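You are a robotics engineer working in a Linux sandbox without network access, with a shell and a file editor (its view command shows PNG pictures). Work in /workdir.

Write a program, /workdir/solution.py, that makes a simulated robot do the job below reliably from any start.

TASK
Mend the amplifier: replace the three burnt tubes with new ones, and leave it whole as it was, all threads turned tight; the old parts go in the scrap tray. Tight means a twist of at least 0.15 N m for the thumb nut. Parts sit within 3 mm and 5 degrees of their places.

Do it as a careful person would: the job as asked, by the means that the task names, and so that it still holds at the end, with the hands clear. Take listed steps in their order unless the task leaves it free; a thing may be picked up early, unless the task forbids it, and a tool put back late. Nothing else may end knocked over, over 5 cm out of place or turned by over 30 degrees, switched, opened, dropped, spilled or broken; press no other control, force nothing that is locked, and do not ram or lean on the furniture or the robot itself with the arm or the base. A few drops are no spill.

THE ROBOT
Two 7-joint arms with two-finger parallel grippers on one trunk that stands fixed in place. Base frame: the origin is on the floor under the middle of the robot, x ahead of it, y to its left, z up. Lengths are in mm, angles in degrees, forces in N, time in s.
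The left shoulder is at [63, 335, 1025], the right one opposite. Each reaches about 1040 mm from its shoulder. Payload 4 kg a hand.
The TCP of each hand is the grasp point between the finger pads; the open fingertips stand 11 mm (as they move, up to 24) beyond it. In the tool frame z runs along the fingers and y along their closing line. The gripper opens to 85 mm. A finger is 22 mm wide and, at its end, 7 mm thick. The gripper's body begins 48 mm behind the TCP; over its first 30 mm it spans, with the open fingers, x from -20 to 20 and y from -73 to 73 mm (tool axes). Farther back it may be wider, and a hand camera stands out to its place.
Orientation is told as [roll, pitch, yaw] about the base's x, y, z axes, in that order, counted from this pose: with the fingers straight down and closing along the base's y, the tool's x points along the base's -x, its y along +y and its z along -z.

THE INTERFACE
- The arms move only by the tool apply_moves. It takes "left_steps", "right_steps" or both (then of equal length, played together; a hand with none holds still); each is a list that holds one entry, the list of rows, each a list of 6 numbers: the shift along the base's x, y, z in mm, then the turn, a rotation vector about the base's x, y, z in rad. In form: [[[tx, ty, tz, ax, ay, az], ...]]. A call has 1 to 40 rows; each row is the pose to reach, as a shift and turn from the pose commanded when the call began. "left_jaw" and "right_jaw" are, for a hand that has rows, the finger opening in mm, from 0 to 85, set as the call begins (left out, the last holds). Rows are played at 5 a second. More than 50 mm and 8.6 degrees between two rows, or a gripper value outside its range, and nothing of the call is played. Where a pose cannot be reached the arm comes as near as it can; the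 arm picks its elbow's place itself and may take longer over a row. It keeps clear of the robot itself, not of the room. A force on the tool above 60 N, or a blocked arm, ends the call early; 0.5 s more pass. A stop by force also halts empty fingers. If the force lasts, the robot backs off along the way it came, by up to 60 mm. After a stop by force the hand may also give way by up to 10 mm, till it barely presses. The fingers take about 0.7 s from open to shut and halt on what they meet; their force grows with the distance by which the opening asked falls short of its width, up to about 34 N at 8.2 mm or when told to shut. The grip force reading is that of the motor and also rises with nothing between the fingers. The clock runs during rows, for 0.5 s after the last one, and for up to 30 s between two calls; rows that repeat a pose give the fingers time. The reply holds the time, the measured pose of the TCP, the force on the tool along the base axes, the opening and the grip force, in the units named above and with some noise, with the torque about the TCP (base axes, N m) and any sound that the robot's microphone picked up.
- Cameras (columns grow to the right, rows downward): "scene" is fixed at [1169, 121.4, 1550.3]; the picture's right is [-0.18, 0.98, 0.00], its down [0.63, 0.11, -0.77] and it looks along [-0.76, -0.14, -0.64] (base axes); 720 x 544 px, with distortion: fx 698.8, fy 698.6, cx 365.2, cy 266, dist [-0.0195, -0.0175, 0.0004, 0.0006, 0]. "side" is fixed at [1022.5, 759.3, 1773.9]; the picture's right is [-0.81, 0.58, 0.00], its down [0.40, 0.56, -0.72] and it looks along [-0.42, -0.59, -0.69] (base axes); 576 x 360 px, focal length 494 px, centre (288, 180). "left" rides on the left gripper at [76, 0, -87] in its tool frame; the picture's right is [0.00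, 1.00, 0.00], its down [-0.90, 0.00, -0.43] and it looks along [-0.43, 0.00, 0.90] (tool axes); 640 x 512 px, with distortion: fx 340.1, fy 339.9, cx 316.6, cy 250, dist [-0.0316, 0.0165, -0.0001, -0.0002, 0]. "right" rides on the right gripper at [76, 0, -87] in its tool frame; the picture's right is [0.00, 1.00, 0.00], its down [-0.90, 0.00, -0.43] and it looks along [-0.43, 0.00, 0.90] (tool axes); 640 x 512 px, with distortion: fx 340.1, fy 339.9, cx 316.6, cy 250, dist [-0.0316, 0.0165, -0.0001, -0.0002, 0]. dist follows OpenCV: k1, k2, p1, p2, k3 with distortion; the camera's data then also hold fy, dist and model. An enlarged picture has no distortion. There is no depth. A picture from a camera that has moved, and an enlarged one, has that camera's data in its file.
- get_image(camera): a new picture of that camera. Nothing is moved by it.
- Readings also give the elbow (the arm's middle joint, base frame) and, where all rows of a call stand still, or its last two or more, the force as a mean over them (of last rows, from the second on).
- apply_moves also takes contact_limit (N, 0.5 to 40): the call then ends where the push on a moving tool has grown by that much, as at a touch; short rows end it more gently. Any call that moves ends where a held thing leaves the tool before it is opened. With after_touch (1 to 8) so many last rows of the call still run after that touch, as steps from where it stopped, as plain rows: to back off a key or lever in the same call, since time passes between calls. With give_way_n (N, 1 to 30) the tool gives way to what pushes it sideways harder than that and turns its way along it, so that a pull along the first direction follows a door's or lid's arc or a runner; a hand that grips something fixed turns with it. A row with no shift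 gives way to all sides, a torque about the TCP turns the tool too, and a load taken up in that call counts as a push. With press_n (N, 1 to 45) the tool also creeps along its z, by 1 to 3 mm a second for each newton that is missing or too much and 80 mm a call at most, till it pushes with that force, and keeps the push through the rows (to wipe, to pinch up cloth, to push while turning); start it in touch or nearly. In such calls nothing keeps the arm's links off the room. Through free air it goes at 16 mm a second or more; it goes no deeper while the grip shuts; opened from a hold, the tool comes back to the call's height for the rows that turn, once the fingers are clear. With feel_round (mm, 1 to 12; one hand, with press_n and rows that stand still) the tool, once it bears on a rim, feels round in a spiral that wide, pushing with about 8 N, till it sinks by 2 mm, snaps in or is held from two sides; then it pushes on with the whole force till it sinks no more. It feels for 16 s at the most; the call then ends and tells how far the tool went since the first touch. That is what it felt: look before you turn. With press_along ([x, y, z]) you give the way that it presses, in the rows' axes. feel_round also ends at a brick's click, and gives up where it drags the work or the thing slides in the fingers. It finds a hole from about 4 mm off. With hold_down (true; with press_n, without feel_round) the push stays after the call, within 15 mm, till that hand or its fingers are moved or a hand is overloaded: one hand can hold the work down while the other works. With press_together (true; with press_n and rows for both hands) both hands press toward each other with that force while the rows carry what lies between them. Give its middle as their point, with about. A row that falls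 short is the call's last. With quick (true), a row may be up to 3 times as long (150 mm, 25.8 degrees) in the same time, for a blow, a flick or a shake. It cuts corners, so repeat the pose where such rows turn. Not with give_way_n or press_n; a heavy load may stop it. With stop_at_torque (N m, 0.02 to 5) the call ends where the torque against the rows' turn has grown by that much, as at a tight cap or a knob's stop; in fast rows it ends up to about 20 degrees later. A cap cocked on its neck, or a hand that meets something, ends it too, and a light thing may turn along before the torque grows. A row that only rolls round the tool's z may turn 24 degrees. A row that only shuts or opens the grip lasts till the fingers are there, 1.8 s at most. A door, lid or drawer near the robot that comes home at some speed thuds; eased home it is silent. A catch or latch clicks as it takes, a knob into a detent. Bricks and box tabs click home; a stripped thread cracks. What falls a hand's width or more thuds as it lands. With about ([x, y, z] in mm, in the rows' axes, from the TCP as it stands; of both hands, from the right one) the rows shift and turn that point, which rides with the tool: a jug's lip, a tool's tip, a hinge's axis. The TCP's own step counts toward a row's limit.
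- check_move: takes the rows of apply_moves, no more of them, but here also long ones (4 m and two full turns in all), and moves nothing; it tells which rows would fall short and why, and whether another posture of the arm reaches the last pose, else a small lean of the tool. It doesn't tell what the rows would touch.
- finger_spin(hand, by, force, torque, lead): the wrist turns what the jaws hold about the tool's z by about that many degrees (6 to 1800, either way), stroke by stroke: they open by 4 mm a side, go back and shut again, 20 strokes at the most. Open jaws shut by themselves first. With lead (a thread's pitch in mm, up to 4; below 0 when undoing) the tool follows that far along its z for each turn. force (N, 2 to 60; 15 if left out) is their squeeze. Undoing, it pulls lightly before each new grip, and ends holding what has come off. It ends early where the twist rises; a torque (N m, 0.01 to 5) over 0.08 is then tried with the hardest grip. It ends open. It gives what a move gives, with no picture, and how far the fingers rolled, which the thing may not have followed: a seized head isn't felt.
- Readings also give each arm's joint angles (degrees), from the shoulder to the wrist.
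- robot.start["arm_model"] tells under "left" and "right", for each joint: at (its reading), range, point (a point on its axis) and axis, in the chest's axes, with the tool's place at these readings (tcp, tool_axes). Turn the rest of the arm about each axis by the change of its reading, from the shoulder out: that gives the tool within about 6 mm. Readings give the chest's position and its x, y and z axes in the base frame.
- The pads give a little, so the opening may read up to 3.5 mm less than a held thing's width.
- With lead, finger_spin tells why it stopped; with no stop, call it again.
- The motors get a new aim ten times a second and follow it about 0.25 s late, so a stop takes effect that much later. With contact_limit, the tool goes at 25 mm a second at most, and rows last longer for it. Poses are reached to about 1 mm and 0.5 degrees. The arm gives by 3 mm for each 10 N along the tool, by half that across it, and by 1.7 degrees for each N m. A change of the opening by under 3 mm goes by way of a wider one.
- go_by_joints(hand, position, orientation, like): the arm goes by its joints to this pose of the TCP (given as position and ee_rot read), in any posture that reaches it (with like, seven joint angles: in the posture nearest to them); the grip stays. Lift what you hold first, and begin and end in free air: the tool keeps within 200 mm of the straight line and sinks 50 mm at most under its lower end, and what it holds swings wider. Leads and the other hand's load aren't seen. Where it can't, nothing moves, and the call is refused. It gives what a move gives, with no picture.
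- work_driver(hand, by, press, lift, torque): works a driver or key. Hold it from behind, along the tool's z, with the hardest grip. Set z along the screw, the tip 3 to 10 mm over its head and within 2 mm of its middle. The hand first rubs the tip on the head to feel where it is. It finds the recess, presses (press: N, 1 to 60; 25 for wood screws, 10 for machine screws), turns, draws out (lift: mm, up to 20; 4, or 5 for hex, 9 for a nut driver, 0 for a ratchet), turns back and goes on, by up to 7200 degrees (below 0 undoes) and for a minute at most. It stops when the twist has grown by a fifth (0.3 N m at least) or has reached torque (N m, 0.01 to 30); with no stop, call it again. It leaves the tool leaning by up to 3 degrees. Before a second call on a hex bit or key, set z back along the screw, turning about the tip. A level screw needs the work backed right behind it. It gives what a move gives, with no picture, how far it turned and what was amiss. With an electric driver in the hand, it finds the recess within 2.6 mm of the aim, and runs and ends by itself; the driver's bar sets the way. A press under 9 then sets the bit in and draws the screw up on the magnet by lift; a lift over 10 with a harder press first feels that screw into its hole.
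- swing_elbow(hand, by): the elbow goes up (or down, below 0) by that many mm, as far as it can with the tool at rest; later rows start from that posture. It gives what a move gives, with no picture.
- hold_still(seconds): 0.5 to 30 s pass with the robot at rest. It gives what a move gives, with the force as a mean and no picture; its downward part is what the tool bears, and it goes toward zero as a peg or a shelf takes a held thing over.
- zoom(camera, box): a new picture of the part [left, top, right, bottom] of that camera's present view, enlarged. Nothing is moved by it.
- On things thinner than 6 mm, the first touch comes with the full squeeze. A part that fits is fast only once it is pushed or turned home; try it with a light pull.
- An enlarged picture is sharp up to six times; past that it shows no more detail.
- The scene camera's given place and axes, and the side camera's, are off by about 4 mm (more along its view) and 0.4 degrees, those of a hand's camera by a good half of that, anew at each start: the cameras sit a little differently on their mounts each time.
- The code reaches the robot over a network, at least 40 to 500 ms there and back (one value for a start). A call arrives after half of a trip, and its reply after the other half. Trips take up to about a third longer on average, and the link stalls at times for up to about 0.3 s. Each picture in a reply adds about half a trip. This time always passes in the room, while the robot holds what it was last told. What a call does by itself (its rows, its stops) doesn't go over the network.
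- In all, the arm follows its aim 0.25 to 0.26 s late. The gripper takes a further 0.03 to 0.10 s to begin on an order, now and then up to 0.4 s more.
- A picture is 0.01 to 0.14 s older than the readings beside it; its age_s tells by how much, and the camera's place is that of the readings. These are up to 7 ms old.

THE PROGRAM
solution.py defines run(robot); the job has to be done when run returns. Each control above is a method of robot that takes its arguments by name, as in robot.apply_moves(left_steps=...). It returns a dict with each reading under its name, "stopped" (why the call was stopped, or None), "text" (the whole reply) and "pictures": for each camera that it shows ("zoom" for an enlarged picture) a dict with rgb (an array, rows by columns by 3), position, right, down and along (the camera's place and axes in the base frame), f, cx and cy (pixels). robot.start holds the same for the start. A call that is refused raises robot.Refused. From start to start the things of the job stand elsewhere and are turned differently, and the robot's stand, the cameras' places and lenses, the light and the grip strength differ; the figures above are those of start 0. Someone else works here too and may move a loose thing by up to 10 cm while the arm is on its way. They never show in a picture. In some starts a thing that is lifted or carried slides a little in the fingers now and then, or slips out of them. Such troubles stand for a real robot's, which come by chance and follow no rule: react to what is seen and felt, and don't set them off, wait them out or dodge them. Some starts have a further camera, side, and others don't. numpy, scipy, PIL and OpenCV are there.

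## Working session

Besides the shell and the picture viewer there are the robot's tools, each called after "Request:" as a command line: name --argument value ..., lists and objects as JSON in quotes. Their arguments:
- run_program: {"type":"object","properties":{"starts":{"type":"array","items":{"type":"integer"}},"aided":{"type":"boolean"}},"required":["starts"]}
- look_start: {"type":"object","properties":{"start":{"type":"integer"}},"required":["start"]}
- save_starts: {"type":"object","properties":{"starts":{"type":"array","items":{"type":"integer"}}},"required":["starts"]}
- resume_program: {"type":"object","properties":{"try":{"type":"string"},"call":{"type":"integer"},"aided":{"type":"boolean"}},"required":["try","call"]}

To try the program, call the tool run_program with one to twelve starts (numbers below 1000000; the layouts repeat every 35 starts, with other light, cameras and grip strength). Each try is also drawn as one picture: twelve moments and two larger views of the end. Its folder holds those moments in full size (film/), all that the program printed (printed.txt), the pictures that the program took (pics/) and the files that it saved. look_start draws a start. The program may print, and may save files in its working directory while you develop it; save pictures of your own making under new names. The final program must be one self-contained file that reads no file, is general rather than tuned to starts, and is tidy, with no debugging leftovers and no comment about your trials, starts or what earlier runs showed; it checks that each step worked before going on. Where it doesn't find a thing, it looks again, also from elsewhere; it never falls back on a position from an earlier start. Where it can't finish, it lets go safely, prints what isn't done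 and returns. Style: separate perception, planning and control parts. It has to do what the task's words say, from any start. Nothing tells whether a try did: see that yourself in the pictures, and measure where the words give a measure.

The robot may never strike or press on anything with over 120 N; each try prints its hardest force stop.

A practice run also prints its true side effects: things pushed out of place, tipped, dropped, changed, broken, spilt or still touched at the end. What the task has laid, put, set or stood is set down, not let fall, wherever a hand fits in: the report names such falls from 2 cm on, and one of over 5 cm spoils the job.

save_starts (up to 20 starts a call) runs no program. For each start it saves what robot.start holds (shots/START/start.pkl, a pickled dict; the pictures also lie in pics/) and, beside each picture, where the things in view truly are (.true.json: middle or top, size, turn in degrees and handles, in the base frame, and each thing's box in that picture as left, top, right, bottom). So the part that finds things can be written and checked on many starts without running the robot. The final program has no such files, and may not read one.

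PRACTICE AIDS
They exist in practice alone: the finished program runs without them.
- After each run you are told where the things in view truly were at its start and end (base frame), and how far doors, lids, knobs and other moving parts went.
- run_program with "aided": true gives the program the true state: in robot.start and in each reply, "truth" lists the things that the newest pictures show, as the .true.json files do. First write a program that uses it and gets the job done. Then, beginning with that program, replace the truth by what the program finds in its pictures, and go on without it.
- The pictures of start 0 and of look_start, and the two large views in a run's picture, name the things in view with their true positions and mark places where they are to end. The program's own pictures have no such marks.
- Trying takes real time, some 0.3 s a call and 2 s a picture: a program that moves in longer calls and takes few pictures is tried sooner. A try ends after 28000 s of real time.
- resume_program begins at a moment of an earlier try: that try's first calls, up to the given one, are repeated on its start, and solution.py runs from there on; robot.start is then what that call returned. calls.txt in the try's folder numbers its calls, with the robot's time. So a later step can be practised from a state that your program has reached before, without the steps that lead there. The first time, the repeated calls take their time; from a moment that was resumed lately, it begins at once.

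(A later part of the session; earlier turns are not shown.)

```bash
cd /workdir; cat src/24_find.py
```

```text
def half_turned(thing):
    return Thing(thing.shape, nudged(thing.pose, np.r_[0, 0, 0, 0, 0, np.pi], Pose(thing.middle)))


def best_views(thing, views, others):
    """The few views that show a thing best."""
    views = [view for view in views if view.sees(thing.skin(12.0)).mean() > 0.3]
    if thing.shape.round:
        views = [view for view in views if not hidden(thing.middle[None], view.camera.p, others)[0]]
    return sorted(views, key=lambda view: np.linalg.norm(view.camera.p - thing.middle) / view.f[0])[:4]


def refine(thing, views, others=()):
    """Fit a thing that rests on something."""
    views = best_views(thing, views, others)
    if 5 < thing.tilt < 175:
        return fit(thing, views, (6, 6, 3, 5, 5, 10), (4, 3, 2, 1.5, 1, 0.8), others=others)
    level = fit(thing, views, (6, 6, 0.5, 0, 0, 6), (4, 2.5, 1.5, 1, 0.8), others=others)
    if thing.shape is not GUARD:
        return level
    hinge = Pose(level.middle, level.pose.R)
    guesses = sweep(level, views, hinge, [(-4, 0, 4), 0, np.arange(-12, 13, 3), (-4, 0, 4), np.arange(-32, 33, 8), 0], others, 3, 1.5)
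    return unless_beaten(level, [fit(guess, views, (6, 6, 6, 6, 6, 4), (4, 3, 2, 1.5, 1, 0.8), others=others) for guess in guesses])


def could_rest(thing, level, others):
    """Whether a thing is clear of the others, and yet is borne by one of them or by the level."""
    skin = thing.skin(12.0)
    return (not any(thing.overlaps(other) for other in others)
            and (skin[:, 2].min() < level + 4 or any(other.distance(skin).min() < 4 for other in others)))


def distinct(things):
    """The things best first, without those that stand in a better one's place."""
    things = sorted(things, key=lambda thing: -thing.support)
    return [thing for i, thing in enumerate(things) if not any(thing.overlaps(better) for better in things[:i])]


def find(shape, plan, views, levels, others, thorough=False):
    """Where a shape may be, best first: a coarse search on the plan, then a fit in the views."""
    if shape.kind:
        tilts = (92, 106, 76) if thorough else (92,)
        searches = [(sum((upright(shape, z) for z in levels), []), 0.0)]
        searches += [(sum((lying(shape, z, tilt) for z in levels[:None if thorough and tilt == 92 else 1]), []), 0.4) for tilt in tilts]
    elif shape.round:
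        searches = [([resting(shape, spin([0, 1, 0], tilt), z) for z in levels for tilt in (0, 180)], 0.0)]
    else:
        yaws = np.arange(-90, 90, 3.0) if shape is GUARD or shape is TRAY else np.arange(-180, 180, 3.0)
        searches = [(sum((upright(shape, z, yaws) for z in levels), []), 0.0)]
    found = []
    for rests, on_wood in searches:
        guesses = plan.search(shape, rests, 30 if shape.round else 2, 12.0 if shape.round else 40.0, on_wood)
        guesses = [guess for guess in guesses if could_rest(guess, levels[0], others)][:12]
        for rank, guess in enumerate(guesses):
            thing = best_of(refine(way, views, others) for way in [guess] + [half_turned(guess)] * bool(on_wood))
            if rank < 2 or thing.support > LIKELY:
                thing = best_of([thing, confirm(thing, best_views(thing, views, others), others)])
            if thing.support > PLAIN_TO_SEE + 0.1 * thorough and identify(thing, views, others).shape is shape:
                return [thing]
            found.append(thing)
    return [thing for thing in distinct(found)[:4] if thing.support > WORTH_A_LOOK and identify(thing, views, others).shape is shape]


def identify(tube, views, others):
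    """The power and the rectifier tube look alike: gives the one that fits better at this place."""
    if tube.shape.kind not in (POWER, RECTIFIER):
        return tube
    kind = POWER if tube.shape.kind is RECTIFIER else RECTIFIER
    rival = kind.new if tube.shape is tube.shape.kind.new else kind.burnt
    starts = [0.0] if tube.tilt < 5 else [0.0, tube.shape.kind.length - kind.length]
    return best_of([tube] + [refine(Thing(rival, tube.pose @ Pose([0, 0, z])), views, others) for z in starts])


def confirm(thing, views, others):
    """Fit a thing as one that has at most slid a little on its level."""
    ticks, reaches = np.arange(-7.5, 7.6, 1.5), (2, 1.5, 1, 0.7, 0.6)
    turn = max(1.5, 90 / thing.shape.extent) * (thing.tilt > 5 or not thing.shape.round)
    guesses = sweep(thing, views, Pose(thing.middle), [ticks, ticks, 0, 0, 0, np.unique(turn * np.arange(-2, 3))], others, 2, 0.9)
    return unless_beaten(fit(thing, views, (0.8, 0.8, 0.3, 0, 0, bool(turn) * 30 / thing.shape.extent), reaches, others=others),
                         [fit(guess, views, (4, 4, 0.3, 0, 0, 2 * turn), reaches, others=others) for guess in guesses])


def locate(guard, view):
    """Where the guard appears in one view, from a rough guess."""
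    ticks = np.arange(-14, 14.1, 2)
    guesses = sweep(guard, [view], Pose(guard.middle), [ticks, ticks, (-8, -4, 0, 4, 8), 0, 0, (-2, 0, 2)], count=3, blur=1.3)
    return best_of(fit(guess, [view], (10, 10, 10, 0, 0, 5), (3, 2, 1.5, 1, 0.8)) for guess in guesses)


def calibrate(mount, guard, near, far, known):
    """Solve for a camera's place on its hand together with the guard's place on the bench, which may be known well."""
    mount.error, spread = Pose([0, 0, 0]), 1.0 if known else 10.0
    seen = [(view, found) for view, found in ((view, locate(guard, view)) for view in near) if found.support > PLAIN_TO_SEE]
    if len(seen) < (1 if known else 2):
        return Thing(GUARD, guard.pose)
    slopes = np.vstack([np.hstack([spread * np.eye(3), -view.given.R * MOUNT_SPREAD[:3]]) for view, _ in seen])
    shifts = np.linalg.solve(slopes.T @ slopes + np.eye(6), slopes.T @ np.hstack([found.pose.p - guard.pose.p for _, found in seen]))
    mount.error = Pose(shifts[3:] * MOUNT_SPREAD[:3])
    guard = Thing(GUARD, Pose(guard.pose.p + spread * shifts[:3], seen[0][1].pose.R))
    return fit(guard, near + far, (spread, spread, spread, 0, 0, 3), (2.5, 2.5, 1.5, 1, 1, 0.7, 0.7), mount=mount)


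def find_in_hand(load, view, others):
    """A held thing stays as it was taken, unless the picture plainly shows that it has slid or swung between the pads."""
    pinch = view.tool.R[:, 1]
    down = unit(pinch * pinch[2] - UP)
    hinge = Pose(view.tool.point([0, 0, 13]), np.column_stack([np.cross(pinch, down), pinch, down]))
    guesses = sweep(load, [view], hinge, [np.arange(-3, 3.1, 1.5), 0, np.arange(-3, 13.6, 1.5), 0, np.arange(-30, 30.1, 2), 0], others)
    twist, reaches = 0.4 * (not load.shape.round), (3, 2, 1.3, 0.9, 0.6, 0.5)
    return unless_beaten(fit(load, [view], (0.7, 0.4, 0.7, 0.3, 0.6, twist), reaches, hinge, others),
                         [fit(guess, [view], (1, 0.4, 1.5, 0.6, 2, twist), reaches[1:], hinge, others) for guess in guesses], 0.72)


def cap_brightness(tube, views, others):
    """How bright the top of a tube is. A burnt tube's is white, a sound one's mirrors the dark room."""
    length = tube.shape.kind.length
    points = tube.pose.point(np.vstack([ring(r, length - 1.0, spacing=1.0)[:, :3] for r in (2, 4, 6)]))
    values = [view.colours(points[view.sees(points) & ~hidden(points, view.camera.p, others)]).mean(axis=-1) for view in views]
    return float(np.median(np.concatenate(values))) if sum(map(len, values)) > 10 else np.nan


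WORTH_A_LOOK, STILL_THERE, LIKELY, LAST_RESORT, PLAIN_TO_SEE, SURE_FROM_NEAR = 0.14, 0.25, 0.28, 0.32, 0.38, 0.40


class Relief:
    """How high the other things on the bench may be, and where the bench is bare."""

    CLUTTER, UNSEEN = 36.0, 400.0

    def __init__(self, plan, level):
        self.low, self.cell, self.level = plan.low, plan.CELL, level
        self.points = plan.lattice(level, 1)
        first = round(level / plan.LEVEL_STEP)
        self.heights = np.full(plan.size, self.CLUTTER)
        for step in (7, 4, 2, 0):
            self.heights[ndimage.binary_opening(plan.wood(first + step)[0] > 0.8, iterations=2)] = step * plan.LEVEL_STEP
        self.heights = ndimage.median_filter(self.heights, 3)
        self.free = ndimage.distance_transform_edt(self.heights == 0) * self.cell

    def erase(self, thing):
        """A known thing needs no place in the relief."""
        near = np.linalg.norm(self.points - thing.middle, axis=-1) < thing.shape.extent + 40
        under = np.min([thing.distance(self.points[near] + UP * z) for z in (2, 14, 28)], axis=0) < 7
        self.heights[near] = np.where(under, 0.0, self.heights[near])
        self.free = ndimage.distance_transform_edt(self.heights == 0) * self.cell

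    def cells(self, points):
        cells = np.round((points[:, :2] - self.low) / self.cell).astype(int)
        inside = np.clip(cells, 0, np.array(self.heights.shape) - 1)
        return tuple(inside.T), cells - inside

    def top(self, points):
        cells, beyond = self.cells(points)
        return self.level + np.where(beyond[:, 0] > 0, self.UNSEEN, np.where(beyond[:, 0] < 0, 0.0, self.heights[cells]))

    def bare_around(self, points):
        """How far the bench is bare round all these points."""
        cells, beyond = self.cells(points)
        return 0.0 if beyond.any() else float(self.free[cells].min())


class Scene:
    """What is known of the bench: the things of the job by their shapes, and the relief of the rest."""

    def __init__(self, level):
        self.things, self.relief, self.level = {}, None, level

    def __getitem__(self, shape):
        return self.things[shape]

    def __contains__(self, shape):
        return shape in self.things

    def put(self, thing):
        self.things[thing.shape] = thing
        return thing

    def drop(self, shape):
        self.things.pop(shape, None)

    def without(self, *shapes):
        return [thing for shape, thing in self.things.items() if shape not in shapes]

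    def riders(self, base):
        """The things that stand on or in the amplifier or the tray."""
        if base not in (AMPLIFIER, TRAY) or base not in self:
            return []
        return [thing for thing in self.without(AMPLIFIER, TRAY, HOLDER) if self.is_on(thing, base)]

    def is_on(self, thing, base):
        place = self[base].pose.local(thing.middle)
        return bool(np.all(place[:2] > base.low[:2] + 4) and np.all(place[:2] < base.high[:2] - 4)
                    and (base is TRAY or place[2] > CHASSIS_LEVEL))

    def looks_of(self, shape):
        """The shape by which a thing is known again, and the parts that go into it: those seated on the amplifier."""
        if shape is not AMPLIFIER:
            return shape, []
        poses = {rider.shape: self[shape].pose.inverse() @ rider.pose for rider in self.riders(shape)}
        parts = {part: tuple(np.round(pose.p, 1)) for part, pose in poses.items() if np.hypot(pose.p[0], 50 * pose.axis[0]) < 0.5}
        return assembly(shape, tuple(parts.items())), list(parts)

    def move(self, thing):
        """Note a thing's new pose; what rides on it goes along."""
        for rider in self.riders(thing.shape):
            self.put(Thing(rider.shape, thing.pose @ self[thing.shape].pose.inverse() @ rider.pose, rider.support))
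        return self.put(thing)

    def levels_near(self, point, radius):
        """The heights at which something may rest near this point; the bench comes first."""
        tops = {HOLDER: [14.0], TRAY: [TRAY_FLOOR], AMPLIFIER: [CHASSIS_LEVEL, TRANSFORMER_LEVEL], GUARD: [0.0]}
        return [self.level] + [self[shape].pose.p[2] + z for shape in tops if shape in self for z in tops[shape]
                               if np.linalg.norm((self[shape].middle - point)[:2]) < radius + shape.extent]
```

```bash
cd /workdir; cat src/40_kin.py src/42_plan.py
```

```text
# ======================================================================================
# Planning
# ======================================================================================

class Kinematics:
    """An arm as ball, hinge and ball joint, measured from the robot's own model of it."""

    ELBOW_SWINGS = (20.0, 35.0, 5.0, 50.0, 65.0)

    def __init__(self, model, chest):
        axes, points = np.array(model["axis"], float), np.array(model["point"], float)
        self.limits = np.array(model["range"], float)
        self.shoulder = chest.point([points[0][0], points[0][1], points[1][2]])
        self.outward = np.sign(self.shoulder[1])
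        self.upper = abs((points[3] - points[1]) @ axes[2])
        self.fore = abs((points[5] - points[3]) @ axes[4])
        self.hand = np.linalg.norm(np.array(model["tcp"]) - points[5])
        straighten, self.signs = np.eye(3), np.ones(7)
        for i, (axis, reading) in enumerate(zip(axes, model["at"])):
            self.signs[i] = np.sign((straighten @ axis)[1 if i % 2 else 2])
            straighten = straighten @ spin(axis, -reading)
        self.flange = straighten @ np.array(model["tool_axes"], float).T

    def wrist(self, pose):
        return pose.p - self.hand * pose.axis

    def slack(self, pose):
        """How much farther the wrist could go from the shoulder."""
        return self.upper + self.fore - np.linalg.norm(self.wrist(pose) - self.shoulder)

    def tool_rotation(self, joints):
        R = np.eye(3)
        for i, angle in enumerate(np.asarray(joints) * self.signs):
            R = R @ spin([0, 1, 0] if i % 2 else UP, angle)
        return R @ self.flange

    def solve(self, pose, swing):
        """Joint angles with the elbow swung outward by this angle from its highest place."""
        line = self.wrist(pose) - self.shoulder
        span = min(np.linalg.norm(line), self.upper + self.fore - 0.5)
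        line = unit(line)
        high = unit(UP - line * line[2])
        aside = np.cos(np.radians(swing)) * high + np.sin(np.radians(swing)) * self.outward * np.cross(high, line)
        along = (span ** 2 + self.upper ** 2 - self.fore ** 2) / (2 * span)
        elbow = along * line + np.sqrt(max(self.upper ** 2 - along ** 2, 0.0)) * aside
        upper, fore, hinge = unit(elbow), unit(span * line - elbow), np.cross(aside, line)
        first = np.column_stack([np.cross(hinge, upper), hinge, upper])
        last = np.column_stack([np.cross(hinge, fore), hinge, fore]).T @ pose.R @ self.flange.T
        angles = self._ball(first) + [angle_between(upper, fore)] + self._ball(last)
        return np.array(angles) * self.signs

    @staticmethod
    def _ball(R):
        return list(np.degrees([np.arctan2(R[1, 2], R[0, 2]), np.arccos(np.clip(R[2, 2], -1, 1)),
                                np.arctan2(R[2, 1], -R[2, 0])]))

    def margin(self, joints):
        """Degrees that are left to the nearest joint limit, or to a straight wrist."""
        room = np.minimum(joints - self.limits[:, 0], self.limits[:, 1] - joints)
        return min(np.delete(room, 3).min(), self.limits[3, 1] - joints[3], abs(joints[5]) - 5.0)

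    def posture(self, poses):
        """The elbow swing that suits all these poses best: (margin, joints at the first pose)."""
        best = None
        for rank, swing in enumerate(self.ELBOW_SWINGS):
            joints = [self.solve(pose, swing) for pose in poses]
            margin = min(self.margin(q) for q in joints)
            if best is None or min(margin, 25.0) - 2 * rank > best[0]:
                best = (min(margin, 25.0) - 2 * rank, margin, joints[0])
            if margin > 23.0:
                break
        return best[1], best[2]

    def comfort(self, poses):
        """Above zero where the arm can take all these poses; the larger, the easier."""
        slack = min(self.slack(pose) for pose in poses) - 8.0
        return slack if slack < 0 else min(slack / 2, self.posture(poses)[0] - 5.0, self.roll_margin(poses[0]) - 3.0)

    def roll_margin(self, pose):
        """Degrees that are left to the last joint, wherever the arm chooses to put its elbow."""
        first, second = (self.solve(pose, swing)[6] for swing in (0.0, 45.0))
        return self.limits[6, 1] - max(abs(first), abs(first + wrapped(second - first)))

    def within_reach(self, pose):
        """The pose, with the hand tipped toward the shoulder as far as is needed to reach it."""
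        axis = np.cross(pose.axis, pose.p - self.shoulder)
        for tip in np.arange(0.0, 40.0, 2.0):
            tipped = Pose(pose.p, spin(axis, tip) @ pose.R)
            if self.slack(tipped) > 14.0:
                break
        return tipped

    def winding(self, start, goal, roll_now, other_way=False):
        """Waypoints on a straight line that turn the way round that the wrist's range should allow, or the other way."""
        first, last = self.posture([start])[1], self.posture([goal])[1]
        first[6] += 360.0 * round((roll_now - first[6]) / 360.0)
        swing = turn_onto(start.axis, goal.axis)
        roll = np.degrees(rotvec(goal.R @ (swing @ start.R).T) @ goal.axis)
        turns = [self.tool_rotation(first + (last - first) * share) for share in np.linspace(0, 1, 9)]
        expected = sum(np.degrees(rotvec(b @ a.T) @ b[:, 2]) for a, b in zip(turns, turns[1:]))
        roll += 360.0 * round((expected - roll) / 360.0)
        roll -= 360.0 * np.sign(roll) * other_way
        count = int(max(abs(roll) / 25.0, start.gap(goal)[0] / 40.0, angle_between(start.axis, goal.axis) / 12.0)) + 1
        return [Pose(start.p + (goal.p - start.p) * s, from_rotvec(rotvec(swing) * s) @ start.R @ yawed(roll * s))
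                for s in np.arange(count + 1) / count]


class Hold:
    """A way to hold a thing: a point of it lies between the pads, so deep beyond the TCP. R is the tool in its axes."""

    def __init__(self, point, R, depth, cost):
        self.grip, self.cost = Pose(np.array(point, float) - R[:, 2] * depth, R).inverse(), cost


def overreach(height, lean, edge=11.0):
    """How far leaning fingers can reach past a point at this height over the bench; their lower edge is so far off it."""
    return (height - 2.2 - edge * abs(np.sin(np.radians(lean)))) / np.cos(np.radians(lean))


def holds_of(shape):
    if shape is NUT:
        return [Hold([0, 0, 8.7], tool_axes(0, lean), FINGER_TIP - overreach(8.9, lean), cost)
                for lean, cost in ((0, 0), (8, 2), (-8, 2), (16, 4), (-16, 4))]
    if shape is GUARD:
        return [Hold([0, along, -5.5], tool_axes(yaw, lean), depth, abs(along) / 12 + cost) for along in (0, -25, 25) for yaw in (-90, 90)
                for lean, depth, cost in ((-15, 10, 0), (0, 10, 0.3), (15, 10, 0.6), (-25, 10, 1), (0, 17.5, 4))]
    length, radius = shape.kind.length, shape.kind.radius
    by_top = [Hold([0, 0, length - 14], tool_axes(0, lean), 11, cost)
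              for lean, cost in ((12, 0), (20, 0.3), (5, 0.6), (28, 0.9), (-4, 2), (-12, 3), (-20, 4), (-28, 5))]
    by_side = [Hold([0, 0, length - 11 - radius], tool_axes(0, lean), FINGER_TIP - overreach(radius, 90 - abs(lean)), cost)
               for lean, cost in ((45, 3), (55, 3.3), (36, 3.6), (65, 4), (-65, 5), (78, 4.5), (-78, 4.5), (90, 4.5), (-90, 4.5), (105, 5), (-105, 5))]
    by_ends = [Hold([aside, 0, length / 2], spin([1, 0, 0], turn) @ TOOL_DOWN,
                    finger_tip(length) - overreach(radius, lean, 11 + abs(aside)), 9 + abs(aside) / 2 + lean / 10)
               for turn in (-90, 90) for aside in (0, -4, 4, -6.5, 6.5) for lean in (0, 15)]
    return by_top + by_side + by_ends


def width_of(shape, grip=None):
    """How wide a thing is between the pads."""
    if not shape.kind:
        return shape.high[0] - shape.low[0]
    return shape.kind.length if grip and abs(grip.axis[1]) > 0.9 else 2 * shape.kind.radius


def turns_of(shape, pose):
    """The turns about its own axis that leave a thing looking the same; a lying one gets a level turn."""
    if not shape.round:
        return [Pose([0, 0, 0])]
    first = bearing(pose.R[2]) if abs(pose.axis[2]) < 0.98 else 0.0
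    return [Pose([0, 0, 0], yawed(first + turn)) for turn in range(0, 360, 15)]


class Goal:
    """Where a thing may go: a pose in the axes of the thing that takes it up, or on the bench."""

    def __init__(self, base, pose, cost=0.0):
        self.base, self.pose, self.cost = base, pose, cost

    def world(self, scene):
        return scene[self.base].pose @ self.pose if self.base else self.pose


class Stance:
    """The hand at a thing: the tool's pose, how far the fingers open there, and the thing's goal or own pose."""

    def __init__(self, tool, jaw, goal, cost):
        self.tool, self.jaw, self.goal, self.cost = tool, jaw, goal, cost


@functools.lru_cache(maxsize=None)
def hand_shape(opening):
    return Shape("hand", gripper(opening) + [Box((-50, 50), (-50, 50), (-340, -230))], [NO_EDGES])


@functools.lru_cache(maxsize=None)
def hand_cloud(opening):
    """Points on the hand, the room that each needs, and where each box's points begin."""
    boxes = hand_shape(opening).solids
    fingers = [box.high[2] > -30 for box in boxes]
    skins = [box.skin(4.5 if finger else 8.0 if box.high[2] > -130 else 16.0) for box, finger in zip(boxes, fingers)]
    counts = [len(skin) for skin in skins]
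    return np.vstack(skins), np.repeat(np.where(fingers, 1.2, 4.0), counts), np.cumsum([0] + counts[:-1])


# How far over the middle of the picture a target lies.
ABOVE_FINGERS, BETWEEN_FINGERS = 10.0, -8.0


def look_pose(target, distance, yaw, elevation, aim):
    """The tool's pose for a look at the target."""
    R = tool_axes(yaw, 90 - angle_between(CAMERA_ON_TOOL.axis, UP) + aim - elevation)
    sight = heading(yaw) * np.cos(np.radians(elevation)) - UP * np.sin(np.radians(elevation))
    return Pose(target - sight * distance - R @ CAMERA_ON_TOOL.p, R)


def eye_of(tool):
    return tool.point(CAMERA_ON_TOOL.p)


class Planner:
    """Chooses holds, places, routes and viewpoints that suit the arm and keep clear of the scene."""

    OVER_ALL_TUBES = 100.0

    def __init__(self, scene):
        self.scene = scene

    # ---- Room and comfort

    def tightness(self, tool, opening, things):
        """What it costs that the hand comes down to this pose close by these things; infinite where it would touch."""
        points, needs, starts = hand_cloud(round(opening))
        points = tool.point(points)
        lack = max(0.0, self.scene.level - (points[:, 2] - needs).min())
        lack = max(lack, 4 - Thing(hand_shape(round(opening)), tool).distance(self.scene[AMPLIFIER].pose.point(POST_POINTS)).min())
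        room, swept = np.full(len(points), 8.0), points + UP * np.array([0, 30, 60, 90])[:, None, None]
        for thing in things:
            near = np.nonzero(within(swept, thing.middle - thing.shape.extent - 12, thing.middle + thing.shape.extent + 12))
            np.minimum.at(room, near[1], thing.distance(swept[near], 12.0) - needs[near[1]])
            lack = max(lack, -room.min())
            if lack > 2.0:
                return np.inf
        clutter = np.maximum(self.scene.relief.top(points) + needs - points[:, 2], 0)
        return np.sum((1 - np.minimum.reduceat(room, starts) / 8) ** 2) + 6 * lack + 0.12 * np.mean(np.sort(clutter)[-12:])

    def stance(self, arm, shape, grip, goal, budget):
        """The hand at a thing that is at this goal; None where that costs more than the budget."""
        thing = Thing(shape, goal.world(self.scene))
        tool, width, others = thing.pose @ grip.inverse(), width_of(shape, grip), self.scene.without(shape)
        comfort = arm.comfort([tool, arm.within_reach(tool.raised(40))])
        cost = goal.cost + self.slant_cost(tool) + 3 * max(0.0, 1 - comfort / 22) ** 2
        if comfort < 0 or cost > budget:
            return None
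        cost += 0.5 * self.tightness(tool, width, others) + 3 * hidden(thing.skin(12.0), eye_of(tool.raised(30)), others).mean()
        if cost > budget:
            return None
        tight, jaw = min((self.tightness(tool, jaw, others + [thing]), jaw) for jaw in np.minimum([width + 18, width + 9], WIDEST))
        return Stance(tool, jaw, goal, cost + tight) if cost + tight < budget else None

    @staticmethod
    def slant_cost(tool):
        return (angle_between(tool.axis, -UP) / 55) ** 2

    def best_stance(self, arm, shape, grip, goals, budget=30.0):
        options = []
        for goal in goals:
            pose = goal.world(self.scene)
            for turn in turns_of(shape, pose):
                tool = pose @ turn @ grip.inverse()
                if tool.axis[2] < 0.1 and arm.slack(tool) > 8:
                    options.append((goal.cost + self.slant_cost(tool), Goal(goal.base, goal.pose @ turn, goal.cost)))
        best, patience = None, 60
        for least, goal in sorted(options, key=lambda option: option[0]):
            patience -= best is not None
            if least > budget or patience < 0:
                break
            stance = self.stance(arm, shape, grip, goal, budget)
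            if stance:
                best, budget = stance, stance.cost - 0.15
        return best

    def transfer(self, arms, thing, holds, goals, budget=36.0):
        """The best way to take a thing to one of the goals: (arm, hold, stance at the thing), or None.

        arms maps each arm that may do it to the cost of using it.
        """
        best = None
        for hold, (arm, cost) in itertools.product(sorted(holds, key=lambda hold: hold.cost), arms.items()):
            left = budget - hold.cost - cost
            pick = self.best_stance(arm, thing.shape, hold.grip, [Goal(None, thing.pose)], left)
            place = pick and self.best_stance(arm, thing.shape, hold.grip, goals, left - pick.cost)
            if place:
                best, budget = (arm, hold, pick), hold.cost + cost + pick.cost + place.cost - 0.3
        return best

    # ---- Routes

    def clearance(self, tool, opening, load):
        """How far the hand and its load keep from all things, up to 15 mm."""
        movers = [Thing(hand_shape(round(opening)), tool)] + ([Thing(load.shape, tool @ load.pose)] if load else [])
        lowest = min(mover.skin(12.0)[:, 2].min() for mover in movers)
        points = np.vstack([NO_EDGES[:, :3]] + [thing.skin() for thing in self.scene.things.values()])
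        points = points[points[:, 2] > lowest - 15]
        return min([lowest - self.scene.level - self.OVER_ALL_TUBES + 15] + [mover.distance(points).min(initial=15.0) for mover in movers])

    def route(self, arm, start, goal, opening, load, *winding):
        """Waypoints that go straight up, across at the lowest height that is clear, and straight down."""
        low, high = sorted((start.p[2], goal.p[2]))
        for z in np.arange(low, high + 260, 20.0):
            ends = [pose if pose.p[2] >= z else arm.within_reach(pose.at_height(z)) for pose in (start, goal)]
            across = [arm.within_reach(pose) for pose in arm.winding(*ends, *winding)[1:-1]]
            poses = [ends[0], *across, ends[1]]
            if all(self.clearance(a.toward(b, share), opening, load) > 14 for a, b in zip(poses, poses[1:]) for share in (0, 0.33, 0.67, 1)):
                break
        return [ends[0], *across, ends[1], goal]

    def hover(self, arm, tool, thing, carried):
        """The lowest pose over a stance from which the camera has a clear view of the thing."""
        others, points = self.scene.without(thing.shape), thing.skin(12.0)
        lowest = (points if carried else tool.point([[0, 0, FINGER_TIP]]))[:, 2].min()
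        first = max(32.0 if carried else 55.0, self.scene.level + self.OVER_ALL_TUBES - 20 * carried - lowest)
        poses = [arm.within_reach(tool.raised(first + more)) for more in (0, 20, 40, 60, 80)]
        shown = [(pose @ tool.inverse()).point(points) if carried else points for pose in poses]
        hid = [hidden(seen, eye_of(pose), others).mean() + 0.02 * i for i, (pose, seen) in enumerate(zip(poses, shown))]
        return poses[int(np.argmin(hid))]

    # ---- Viewpoints

    def vantage(self, arm, opening, load, target, distance, taken, others, yaws=range(0, 360, 30), aim=ABOVE_FINGERS):
        """A pose for a look at the target from another side than those taken, or None."""
        options = []
        for yaw, elevation, far in itertools.product(yaws, (50, 62, 75, 90, 105, 118), (1.0, 1.25)):
            pose = look_pose(target, distance * far, yaw, elevation, aim)
            if arm.slack(pose) > 14 and eye_of(pose)[0] < REACH_AHEAD:
                apart = min([angle_between(eye_of(pose) - target, eye - target) for eye in taken] + [48.0])
                options.append((apart / 12 - abs(abs(elevation - 90) - 26) / 15 - 3 * far - self.slant_cost(pose), pose))
        around = target + 14 * np.vstack([np.eye(3), -np.eye(3)[:2]])
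        best = (-np.inf, None)
        for merit, pose in sorted(options, key=lambda option: -option[0]):
            if merit < best[0] + 0.1:
                break
            comfort = arm.comfort([pose])
            if comfort > 6 and self.clearance(pose, opening, load) > 14:
                merit -= max(0.0, 1 - comfort / 25) + 6 * hidden(around, eye_of(pose), others).mean()
                best = max(best, (merit, pose), key=lambda option: option[0])
        return best[1]

    # ---- Goals

    def room_for(self, thing, base=None):
        """How far a thing would be from all others but its base, up to 40 mm."""
        points = thing.skin()
        return min([40.0] + [other.distance(points, 40.0).min() for other in self.scene.without(thing.shape, base)])

    def tray_goals(self, shape):
        """A tube leans with its pins on the floor of the tray, so that it has hardly any way to tip."""
        goals = []
        for yaw, lane, back in itertools.product(range(0, 360, 90), (-46, -23, 0, 23, 46), (12, 36)):
            start = Pose([0, 0, TRAY_FLOOR], yawed(yaw)) @ Pose([-min(back + shape.kind.length - 70, 50), lane, 0])
            flat = start @ Pose([0, 0, shape.high[0]], spin([0, 1, 0], 90))
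            room = self.room_for(Thing(shape, self.scene[TRAY].pose @ flat), TRAY)
            for tilt, cost in ((62, 0.0), (52, 0.6), (42, 2.0)):
                turned = spin([0, 1, 0], tilt)
                leaning = start @ Pose([0, 0, resting(shape, turned, 0).p[2]], turned)
                goals.append(Goal(TRAY, leaning, cost + 0.02 * (46 - abs(lane)) + 8 * max(0.0, 1 - room / 16)))
        return sorted(goals, key=lambda goal: goal.cost)[:48]

    def bench_goals(self, shape, near, turns):
        """Bare places of the bench near a point, for a thing that rests in one of these turns."""
        goals, relief = [], self.scene.relief
        spots = relief.points[::15, ::15][relief.free[::15, ::15] > 20] * [1, 1, 0]
        for rest, spot in itertools.product([resting(shape, R, self.scene.level) for R in turns], spots):
            thing = Thing(shape, rest.shifted(spot))
            bare = relief.bare_around(thing.skin(12.0))
            room = min(bare, self.room_for(thing)) if bare > 12 else 0.0
            if room > 12:
                cost = np.linalg.norm((spot - near)[:2]) / 150 + 4 * (1 - room / 40) + abs(spot[0] - HANDY_X) / 80
                goals.append(Goal(None, thing.pose, cost))
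        return sorted(goals, key=lambda goal: goal.cost)[:12]

    def nut_rests(self):
        """The nut waits between the transformers, or on the bench."""
        between = [Goal(AMPLIFIER, Pose([back, 0, CHASSIS_LEVEL])) for back in (60, 68)]
        return between + self.bench_goals(NUT, self.scene[AMPLIFIER].pose.point([-110, 0, 0]), [np.eye(3)])

    def places_aside(self, shape, near):
        """Lists of goals at which a thing can be left for a while, the best list first."""
        if not shape.kind:
            yield self.nut_rests() if shape is NUT else GUARD_RESTS
        yield self.bench_goals(shape, near, [np.eye(3)] if shape.round else [yawed(0), yawed(90)])
        if shape.kind:
            yield self.bench_goals(shape, near, [yawed(yaw) @ spin([0, 1, 0], 90) for yaw in range(0, 360, 60)])


REACH_AHEAD, HANDY_X = 840.0, 630.0


def seat(along):
    return Pose([0, along, SEAT_LEVEL])


POST_POINTS = np.array([[0, u, z] for u, top in POSTS for z in np.arange(top - 2, CHASSIS_LEVEL, -6)], float)
GUARD_SEAT, NUT_SEAT = Pose([0, 0, GUARD_LEVEL]), Pose([0, 0, GUARD_LEVEL])
# The guard waits on the transformers, a little askew so that one of its flanges stands on each.
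GUARD_RESTS = [Goal(AMPLIFIER, Pose([72, 0, TRANSFORMER_LEVEL + 11], yawed(turn)), cost) for turn, cost in ((-7.5, 0), (7.5, 3))]
```

```bash
cd /workdir; cat src/50_hand.py src/52_look.py
```

```text
# ======================================================================================
# Control
# ======================================================================================

class Trouble(Exception):
    """A step did not work out; the message says what is wrong."""


class Astray(Trouble):
    """A thing is not where it was believed to be; near is where to look for it first."""

    def __init__(self, shape, near):
        super().__init__(f"the {shape.name} is not where it should be")
        self.shape, self.near = shape, near


class Missing(Trouble):
    """A thing was looked for all over the bench in vain."""


class Hand:
    """One arm with its gripper and camera. Its load is a thing in the tool's axes."""

    ROW_SECONDS, MAX_ROWS = 0.2, 40

    def __init__(self, robot, name, readings):
        self.robot, self.name, self.readings = robot, name, readings
        chest = Pose(readings["chest position"], np.array(readings["chest axes"], float).T)
        self.arm = Kinematics(readings["arm_model"][name], chest)
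        self.mount, self.load = Mount(), None

    def call(self, control, **arguments):
        try:
            reply = getattr(self.robot, control)(**arguments)
        except self.robot.Refused as refusal:
            raise Trouble(f"the {self.name} arm refused {control}: {refusal}") from refusal
        self.readings.update({key: value for key, value in reply.items() if key.startswith(("left_", "right_"))})
        return reply

    # ---- Senses

    def reading(self, key):
        return np.array(self.readings[f"{self.name}_{key}"], float)

    @property
    def pose(self):
        turn = Rotation.from_euler("xyz", self.reading("ee_rot"), degrees=True).as_matrix()
        return Pose(self.reading("position") + self.mount.bias, turn @ TOOL_DOWN)

    @property
    def opening(self):
        return float(self.reading("opening"))

    @property
    def bent_backward(self):
        """Whether the first joint has turned away from the hand, so that the second one has to bend back."""
        first, second = self.reading("joint angles")[:2]
        return abs(first) > 70 and second < 0 and not self.load

    def carried(self):
        return Thing(self.load.shape, self.pose @ self.load.pose)

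    def force(self):
        """The force on the tool at rest, as a mean."""
        self.call("hold_still", seconds=0.5)
        return self.reading("ft_force")

    def picture(self, box=None):
        reply = self.call("zoom", camera=self.name, box=[float(v) for v in box]) if box else self.call("get_image", camera=self.name)
        return View(next(iter(reply["pictures"].values())), self.mount, self.opening)

    def look(self, target, size):
        """A picture that shows about this many mm round the target."""
        x, y, depth = (self.pose @ CAMERA_ON_TOOL).local(target)
        half = max(44.0, FOCAL_LENGTH * size / 2 / max(depth, 1.0)) * np.array([1.25, 1.0])
        if half[1] > 215:
            return self.picture()
        centre = np.clip(PICTURE_SIZE / 2 + FOCAL_LENGTH * np.array([x, y]) / depth, half, PICTURE_SIZE - half)
        return self.picture([*(centre - half), *(centre + half)])

    # ---- Moves

    def steps(self, origin, poses):
        """The rows that lead from the origin through these poses."""
        rows, before = [], np.zeros(3)
        for pose in poses:
            turn = rotvec(pose.R @ origin.R.T)
            before = min(turn, turn - 2 * np.pi * unit(turn), key=lambda way: np.linalg.norm(way - before))
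            rows.append([float(v) for v in (*(pose.p - origin.p), *before)])
        return {f"{self.name}_steps": [rows]}

    def play(self, origin, poses, jaw=None, **options):
        """One call of rows. Gives why it was stopped, or None, and notices a load that has gone."""
        if jaw is not None:
            options[f"{self.name}_jaw"] = float(np.clip(jaw, 0, WIDEST))
        stopped = self.call("apply_moves", **self.steps(origin, poses), **options)["stopped"]
        if self.load and stopped:
            self.force()
        if self.load and self.opening < 0.6 * width_of(self.load.shape):
            lost, self.load = self.carried(), None
            raise Astray(lost.shape, lost.middle)
        return stopped

    def stay(self, jaw=None, **options):
        return self.play(self.pose, [self.pose] * 2, jaw, **options)

    def sample(self, waypoints, speed, turn_speed):
        """Poses, one a row, along straight pieces through the waypoints; the ends are eased."""
        points, times = [self.pose, *waypoints], [0.0]
            distance, angle = a.gap(b)
            times.append(times[-1] + max(distance / speed, angle / turn_speed, 1e-6))
        full = int(np.ceil(times[-1] / self.ROW_SECONDS))
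        steps = np.array([0.5] + [1.0] * (full - 1) + [0.5, 0.2]) if full > 1 else np.array([0.7, 0.3])
        poses = []
        for t in np.cumsum(steps) / steps.sum() * times[-1]:
            i = min(int(np.searchsorted(times, t)), len(times) - 1)
            poses.append(points[i - 1].toward(points[i], (t - times[i - 1]) / (times[i] - times[i - 1])))
        return poses

    def glide(self, *waypoints, jaw=None, speed=150.0, turn_speed=38.0, **options):
        """Go through the waypoints. Gives why the move was stopped, or None."""
        poses, origin = self.sample(waypoints, speed, turn_speed), self.pose
        while poses:
            count = 1
            while count < min(len(poses), self.MAX_ROWS) and origin.gap(poses[count])[1] < 170.0:
                count += 1
            part, poses = poses[:count], poses[count:]
            stopped = self.play(origin, part, jaw, **options)
            if stopped:
                return stopped
            if np.any(np.array(self.pose.gap(part[-1])) > (15.0, 5.0)):
                self.play(part[-1], [part[-1].toward(self.pose, share) for share in np.linspace(0, 1, 24)])
                return "the arm fell short"
            origin, jaw = part[-1], None
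        return None

    def feel(self, *waypoints, speed=25.0, limit=5.0):
        """Go slowly, and stop at a touch. Gives whether there was one."""
        return bool(self.glide(*waypoints, speed=speed, turn_speed=15.0, contact_limit=limit))

    def settle(self, pose):
        """Take out what is left of the way to a pose."""
        for _ in range(3):
            if max(self.pose.gap(pose)) < 0.35 or self.feel(pose):
                break

    def feel_round(self, radius, push):
        self.stay(press_n=push, feel_round=radius, press_along=[0, 0, -1])

    def rise(self, height, speed=60.0):
        self.glide(self.pose.raised(min(height, 22.0)), self.arm.within_reach(self.pose.raised(height)), speed=speed)

    def can_follow(self, waypoints):
        return "every row is in reach" in self.call("check_move", **self.steps(self.pose, waypoints[-self.MAX_ROWS:]))["text"]

    def jump(self, pose):
        """Go by the joints, through free air, into the posture that suits the pose best."""
        angles = Rotation.from_matrix(pose.R @ TOOL_DOWN).as_euler("xyz", degrees=True)
        goal = dict(hand=self.name, position=[float(v) for v in pose.p - self.mount.bias], orientation=[float(v) for v in angles])
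        try:
            self.call("go_by_joints", **goal, like=[float(v) for v in self.arm.posture([pose])[1]])
        except Trouble:
            self.call("go_by_joints", **goal)


class Crew:
    """The two hands. While one is at work over the bench, the other waits at its side."""

    def __init__(self, robot, planner):
        readings = dict(robot.start)
        self.right, self.left = self.hands = [Hand(robot, name, readings) for name in ("right", "left")]
        self.planner, self.parked = planner, set()

    def holder_of(self, shape):
        return next((hand for hand in self.hands if hand.load and hand.load.shape is shape), None)

    def travel(self, hand, goal, then=(), jaw=None):
        """Take a hand through free air to a pose from which it can go on through the poses to come."""
        for other in self.hands:
            if other is not hand:
                self.park(other)
        self.parked.discard(hand)
        self.go(hand, goal, then, jaw)

    def park(self, hand):
        if hand not in self.parked:
            self.go(hand, self.berth(hand, tool_axes(50 * hand.arm.outward)))
            self.parked.add(hand)

    @staticmethod
    def berth(hand, R):
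        return Pose(hand.arm.shoulder + [400, 230 * hand.arm.outward, 80], turn_onto(R[:, 2], -UP) @ R)

    def route(self, hand, goal, jaw=None, other_way=False):
        opening = max(hand.opening, jaw or 0.0)
        return self.planner.route(hand.arm, hand.pose, goal, opening, hand.load, hand.reading("joint angles")[6], other_way)

    def open_route(self, hand, goal, then, jaw):
        """A route that the arm can follow from its present posture, or None."""
        ways = (self.route(hand, goal, jaw, other_way) for other_way in (False, True))
        return next((way for way in ways if hand.can_follow([*way, *then])), None)

    def change_posture(self, hand, goal):
        """At its berth, the arm takes a posture that suits the goal."""
        hand.glide(*self.route(hand, self.berth(hand, hand.pose.R)))
        if hand.pose.p[2] < self.planner.scene.level + 260:
            raise Trouble(f"the {hand.name} arm cannot rise")
        hand.jump(self.berth(hand, goal.R))

    def go(self, hand, goal, then=(), jaw=None):
        if hand.bent_backward:
            with contextlib.suppress(Trouble):
                self.change_posture(hand, goal)
        way = self.open_route(hand, goal, then, jaw)
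        if not way:
            self.change_posture(hand, goal)
            way = self.open_route(hand, goal, then, jaw)
        stopped = hand.glide(*way, jaw=jaw) if way else "there is no way for it"
        if stopped:
            raise Trouble(f"the {hand.name} arm did not get to its place: {stopped}")


class Lookout:
    """Takes the hands' cameras round the bench and keeps the scene up to date."""

    # A camera's place (x, y, z), the tool's yaw and its lean; y counts from the shoulder or from the stud.
    OVERLOOKS = [(420, -35, 1230, 10, 10), (400, -275, 1230, -20, 10)]
    SCANS = {"right": [(650, -200, 1130, 75, 20)],
             "left": [(420, 430, 1110, 15, 18), (420, 230, 1110, 5, 18), (660, 330, 1120, -80, 10),
                      (620, 540, 1110, -90, 10), (620, 170, 1130, 90, 10)]}
    HALVES = ([0, 20, 330, 284], [310, 20, 640, 284])

    def __init__(self, crew, planner):
        self.crew, self.planner, self.scene = crew, planner, planner.scene
        self.sought, self.hard_to_see = {}, set()

    # ---- The first look round

    def stand_at(self, hand, x, y, z, yaw, lean):
        R = tool_axes(yaw, lean)
        pose = Pose([x, y, z] - R @ CAMERA_ON_TOOL.p, R)
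        for _ in range(15):
            if hand.arm.comfort([pose]) < 3:
                pose = pose.shifted(15 * unit((hand.arm.shoulder - pose.p) * [1, 1, 0]))
        self.reaches(hand, pose)

    def overlook(self, hand):
        views, side = [], hand.arm.outward
        for x, y, z, yaw, lean in self.OVERLOOKS:
            self.stand_at(hand, x, hand.arm.shoulder[1] + side * y, z, side * yaw, lean)
            views.append(hand.picture())
        return views

    def circle(self, hand, guard):
        """Views of the guard with the hand turned four ways."""
        views = []
        for yaw in guard.pose.yaw + hand.arm.outward * np.array([90, 0, -90, 180]):
            poses = (self.planner.vantage(hand.arm, hand.opening, None, guard.pose.p, 200, [], [], [yaw + off], BETWEEN_FINGERS)
                     for off in (0, 20, -20, 40, -40))
            if any(pose and self.reaches(hand, pose) for pose in poses):
                hand.force()
                views.append(hand.picture())
        return views

    def spot_guard(self):
        """The guard is the easiest thing to find. Gives it, and the hand that saw it with its far and near views."""
        far = []
        for hand in self.crew.hands:
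            far += self.overlook(hand)
            plan = Floorplan(far, (400, -400), (820, 400))
            for levels in ((0,), (-32, -24, -16, -8, 8, 16, 24, 32)):
                tops = [self.scene.level + level + GUARD_LEVEL for level in levels]
                for guess in plan.search(GUARD, [Pose([0, 0, z], yawed(yaw)) for z in tops for yaw in range(-60, 61, 3)], 2, 40.0):
                    self.scene.put(Thing(AMPLIFIER, self.scene.put(guess).pose @ GUARD_SEAT.inverse()))
                    near = self.circle(hand, guess)
                    guard = calibrate(hand.mount, guess, near, [], known=False)
                    if guard.support > PLAIN_TO_SEE:
                        return guard, hand, far, near
                    hand.mount.error = Pose([0, 0, 0])
        self.scene.things.clear()
        raise Missing("the amplifier was not found")

    def survey(self):
        """Find the things of the job, and learn how each camera sits on its hand."""
        for hand in self.crew.hands:
            hand.mount = Mount()
        guard, first, far, near = self.spot_guard()
        self.place_amplifier(guard, near)
        sharp = []
        for hand in sorted(self.crew.hands, key=lambda hand: hand is not first):
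            near = near if hand is first else self.circle(hand, guard)
            for x, y, z, yaw, lean in self.SCANS[hand.name]:
                self.stand_at(hand, x, guard.pose.p[1] + y, z, yaw, lean)
                far.append(hand.picture())
                sharp += [hand.picture(box) for box in self.HALVES]
            seen = calibrate(hand.mount, guard, near, [view for view in far + sharp if view.mount is hand.mount], hand is not first)
            if seen.support < PLAIN_TO_SEE:
                raise Trouble(f"the {hand.name} camera does not agree with itself about the guard")
            if hand is first:
                guard = seen
                self.place_amplifier(guard, near)
            hand.mount.bias = guard.pose.p - seen.pose.p
        self.read_bench(far, sharp)

    def place_amplifier(self, guard, views):
        self.scene.level = guard.pose.p[2] - GUARD_LEVEL
        ways = [Thing(AMPLIFIER, guard.pose @ Pose([0, 0, 0], yawed(yaw)) @ GUARD_SEAT.inverse()) for yaw in (0, 180)]
        base = max(ways, key=lambda way: fit(way, views, (1, 1, 0, 0, 0, 1), (1.5, 1), others=[guard]).support)
        self.scene.put(base)
        for shape, pose in [(GUARD, GUARD_SEAT), (NUT, NUT_SEAT), (RECTIFIER.burnt, seat(RECTIFIER_SOCKET)), (POWER.burnt, seat(POWER_SOCKET)),
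                            *zip((SOUND_PREAMP.new, PREAMP.burnt), map(seat, PREAMP_SOCKETS))]:
            self.scene.put(Thing(shape, base.pose @ pose))

    def read_bench(self, far, sharp):
        scene, y = self.scene, self.scene[AMPLIFIER].pose.p[1]
        plan = Floorplan(far, (400, y - 440), (900, y + 620), scene.without())
        bench = plan.lattice(scene.level, 2)[18:90]
        for hand in self.crew.hands:
            hand.mount.learn_wood(np.vstack([view.colours(bench)[view.sees(bench)] for view in far if view.mount is hand.mount]))
        scene.relief = Relief(plan, scene.level)
        for shape in (TRAY, HOLDER):
            found = best_of(find(shape, plan, far + sharp, [scene.level], scene.without()))
            if found and found.support > LIKELY:
                scene.put(found)
            elif shape is TRAY:
                self.sought[shape] = []
        levels = [scene.level] + [scene.level + 14.0] * (HOLDER in scene)
        for thorough, kind in itertools.product((False, True), KINDS):
            if kind.new not in scene:
                leads = [lead for lead in find(kind.new, plan, sharp, levels, scene.without(), thorough) if lead.support > LIKELY]
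                self.sought[kind.new] = [lead.middle for lead in leads]
                if leads:
                    scene.put(leads[0])
        for shape in (AMPLIFIER, TRAY, HOLDER):
            if shape in scene:
                scene.relief.erase(scene[shape])
        for view in far + sharp:
            view.release()

    # ---- Looking again

    def around(self, point, size, distance, count, others):
        """Views of a place from several sides, by the hand that is better placed for it."""
        def bother(hand):
            return np.linalg.norm(point - hand.arm.shoulder) + 70 * (hand in self.crew.parked) + 150 * bool(hand.load)

        views, eyes = [], []
        for hand in sorted(self.crew.hands, key=bother):
            for _ in range(count + 2):
                pose = len(views) < count and self.planner.vantage(hand.arm, hand.opening, hand.load, point, distance, eyes, others)
                if pose:
                    eyes.append(eye_of(pose))
                    if self.reaches(hand, pose):
                        views.append(hand.look(point, size))
        return views

    def reaches(self, hand, pose):
        """Go to a viewpoint; gives whether the arm got there."""
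        try:
            self.crew.travel(hand, pose)
        except Astray:
            raise
        except Trouble:
            return False
        return True

    def search(self, shape, point, size, distance):
        """Where a shape may be round this point, best first."""
        others = self.scene.without(shape, *(rider.shape for rider in self.scene.riders(shape)))
        views = self.around(point, size, distance, 3, others)
        plan = Floorplan(views, point - size / 2, point + size / 2, others)
        levels = self.scene.levels_near(point, size / 2) if shape.round or shape is GUARD else [self.scene.level]
        found = find(self.scene.looks_of(shape)[0], plan, views, levels, others, thorough=True) if views else []
        return [Thing(shape, thing.pose, thing.support) for thing in found]

    def leads_to(self, shape):
        """The places to look at closely: the suspected ones, then what a wider and wider search turns up, faint leads last."""
        suspected, faint = self.sought[shape], []
        yield from suspected
        centre = suspected[0] if suspected else self.scene[HOLDER if shape.kind and HOLDER in self.scene else AMPLIFIER].middle
        y = self.scene[AMPLIFIER].pose.p[1]
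        tiles = [np.array([x, y + dy, self.scene.level + 25]) for x in (550, 730) for dy in range(-330, 551, 220)]
        tiles.sort(key=lambda tile: np.linalg.norm(tile - centre))
        for tile in [np.r_[centre[:2], self.scene.level + 35]] + tiles:
            leads = self.search(shape, tile, 270 + 2 * shape.extent, 290)[:3]
            faint += [lead for lead in leads if lead.support <= LIKELY]
            yield from (lead.middle for lead in leads if lead.support > LIKELY)
        yield from (lead.middle for lead in sorted(faint, key=lambda lead: -lead.support)[:8])

    def make_sure(self, shape):
        """If a thing is being sought, find it. A weak likeness counts only after the whole bench was searched."""
        if shape not in self.sought:
            return self.scene[shape]
        best = Thing(shape, Pose([0, 0, 0]))
        for point in self.leads_to(shape):
            best = best_of([best, *self.search(shape, point, 90 + 2 * shape.extent, 200 + shape.extent / 2)])
            if best.support > SURE_FROM_NEAR:
                break
        if best.support < LAST_RESORT:
            if shape is not AMPLIFIER:
                self.scene.drop(shape)
            raise Missing(f"the {shape.name} was not found")
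        if shape in self.scene and self.scene[shape].overlaps(best) and self.scene[shape].support < 0:
            self.hard_to_see.add(shape)
        del self.sought[shape]
        self.scene.relief.erase(best)
        return self.scene.move(best)

    def recheck(self, hand, shape):
        """Look at a thing from where the hand is, and correct its place."""
        thing, (looks, parts) = self.scene[shape], self.scene.looks_of(shape)
        others = self.scene.without(shape, *parts) + ([hand.carried()] if hand.load else [])
        seen = confirm(Thing(looks, thing.pose), [hand.look(thing.middle, 2 * shape.extent + 30)], others)
        if seen.support > STILL_THERE:
            self.hard_to_see.discard(shape)
            self.scene.move(Thing(shape, seen.pose, seen.support))
        elif shape not in self.hard_to_see:
            thing.support = -1.0
            raise Astray(shape, thing.middle)

    def check_load(self, hand):
        """Look at what the hand holds, and correct how it sits between the fingers."""
        load = hand.carried()
        view = hand.look(load.middle, 2 * load.shape.extent + 25)
        seen = find_in_hand(Thing(load.shape, view.tool @ hand.load.pose), view, self.scene.without())
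        if seen.support > LIKELY:
            hand.load = Thing(load.shape, view.tool.inverse() @ seen.pose)

    def measure(self, hand, shape):
        """Where a part sits on the amplifier, with its height and tilt, seen from two sides."""
        thing, others = self.scene[shape], self.scene.without(shape)
        views = self.around(thing.middle, 2 * shape.extent + 40, 190, 2, others)
        guesses = [Thing(shape, thing.pose.raised(z)) for z in (0, 4, 8)]
        return best_of(fit(guess, views, (3, 3, 4, 4, 4, 2), (3, 2, 1.5, 1, 0.7), others=others) for guess in guesses)

    def tell_preamps_apart(self):
        """Of the two small tubes, the one with the white top is burnt."""
        pair = [self.scene[SOUND_PREAMP.new], self.scene[PREAMP.burnt]]
        others = self.scene.without(*(tube.shape for tube in pair))
        views = self.around((pair[0].middle + pair[1].middle) / 2 + 20 * UP, 110, 200, 2, others)
        sound, burnt = (cap_brightness(tube, views, others) for tube in pair)
        if not abs(sound - burnt) > 0.1 * max(sound, burnt):
            raise Trouble("it cannot be told which preamp tube is burnt")
        if sound > burnt:
            for tube, other in zip(pair, pair[::-1]):
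                self.scene.put(Thing(tube.shape, other.pose))

    def review_tray(self, latest):
        """Old tubes roll about in the tray; see where they have come to rest, and that the latest one is among them."""
        tray = self.scene[TRAY]
        scrap = [thing.shape for thing in self.scene.riders(TRAY) if thing.shape.kind]
        views = self.around(tray.middle, 220, 280, 3, self.scene.without(TRAY, *scrap))
        self.scene.put(unless_beaten(confirm(tray, views, self.scene.without(TRAY)), [tray], 0.5))
        plan = Floorplan(views, tray.middle - 110, tray.middle + 110)
        for count, shape in enumerate(scrap):
            found = find(shape, plan, views, [self.scene.level + TRAY_FLOOR], self.scene.without(*scrap[count:]))
            found = best_of(thing for thing in found if thing.support > LIKELY and self.scene.is_on(thing, TRAY))
            if found:
                self.scene.put(found)
            elif shape is latest:
                raise Astray(shape, tray.middle)
```

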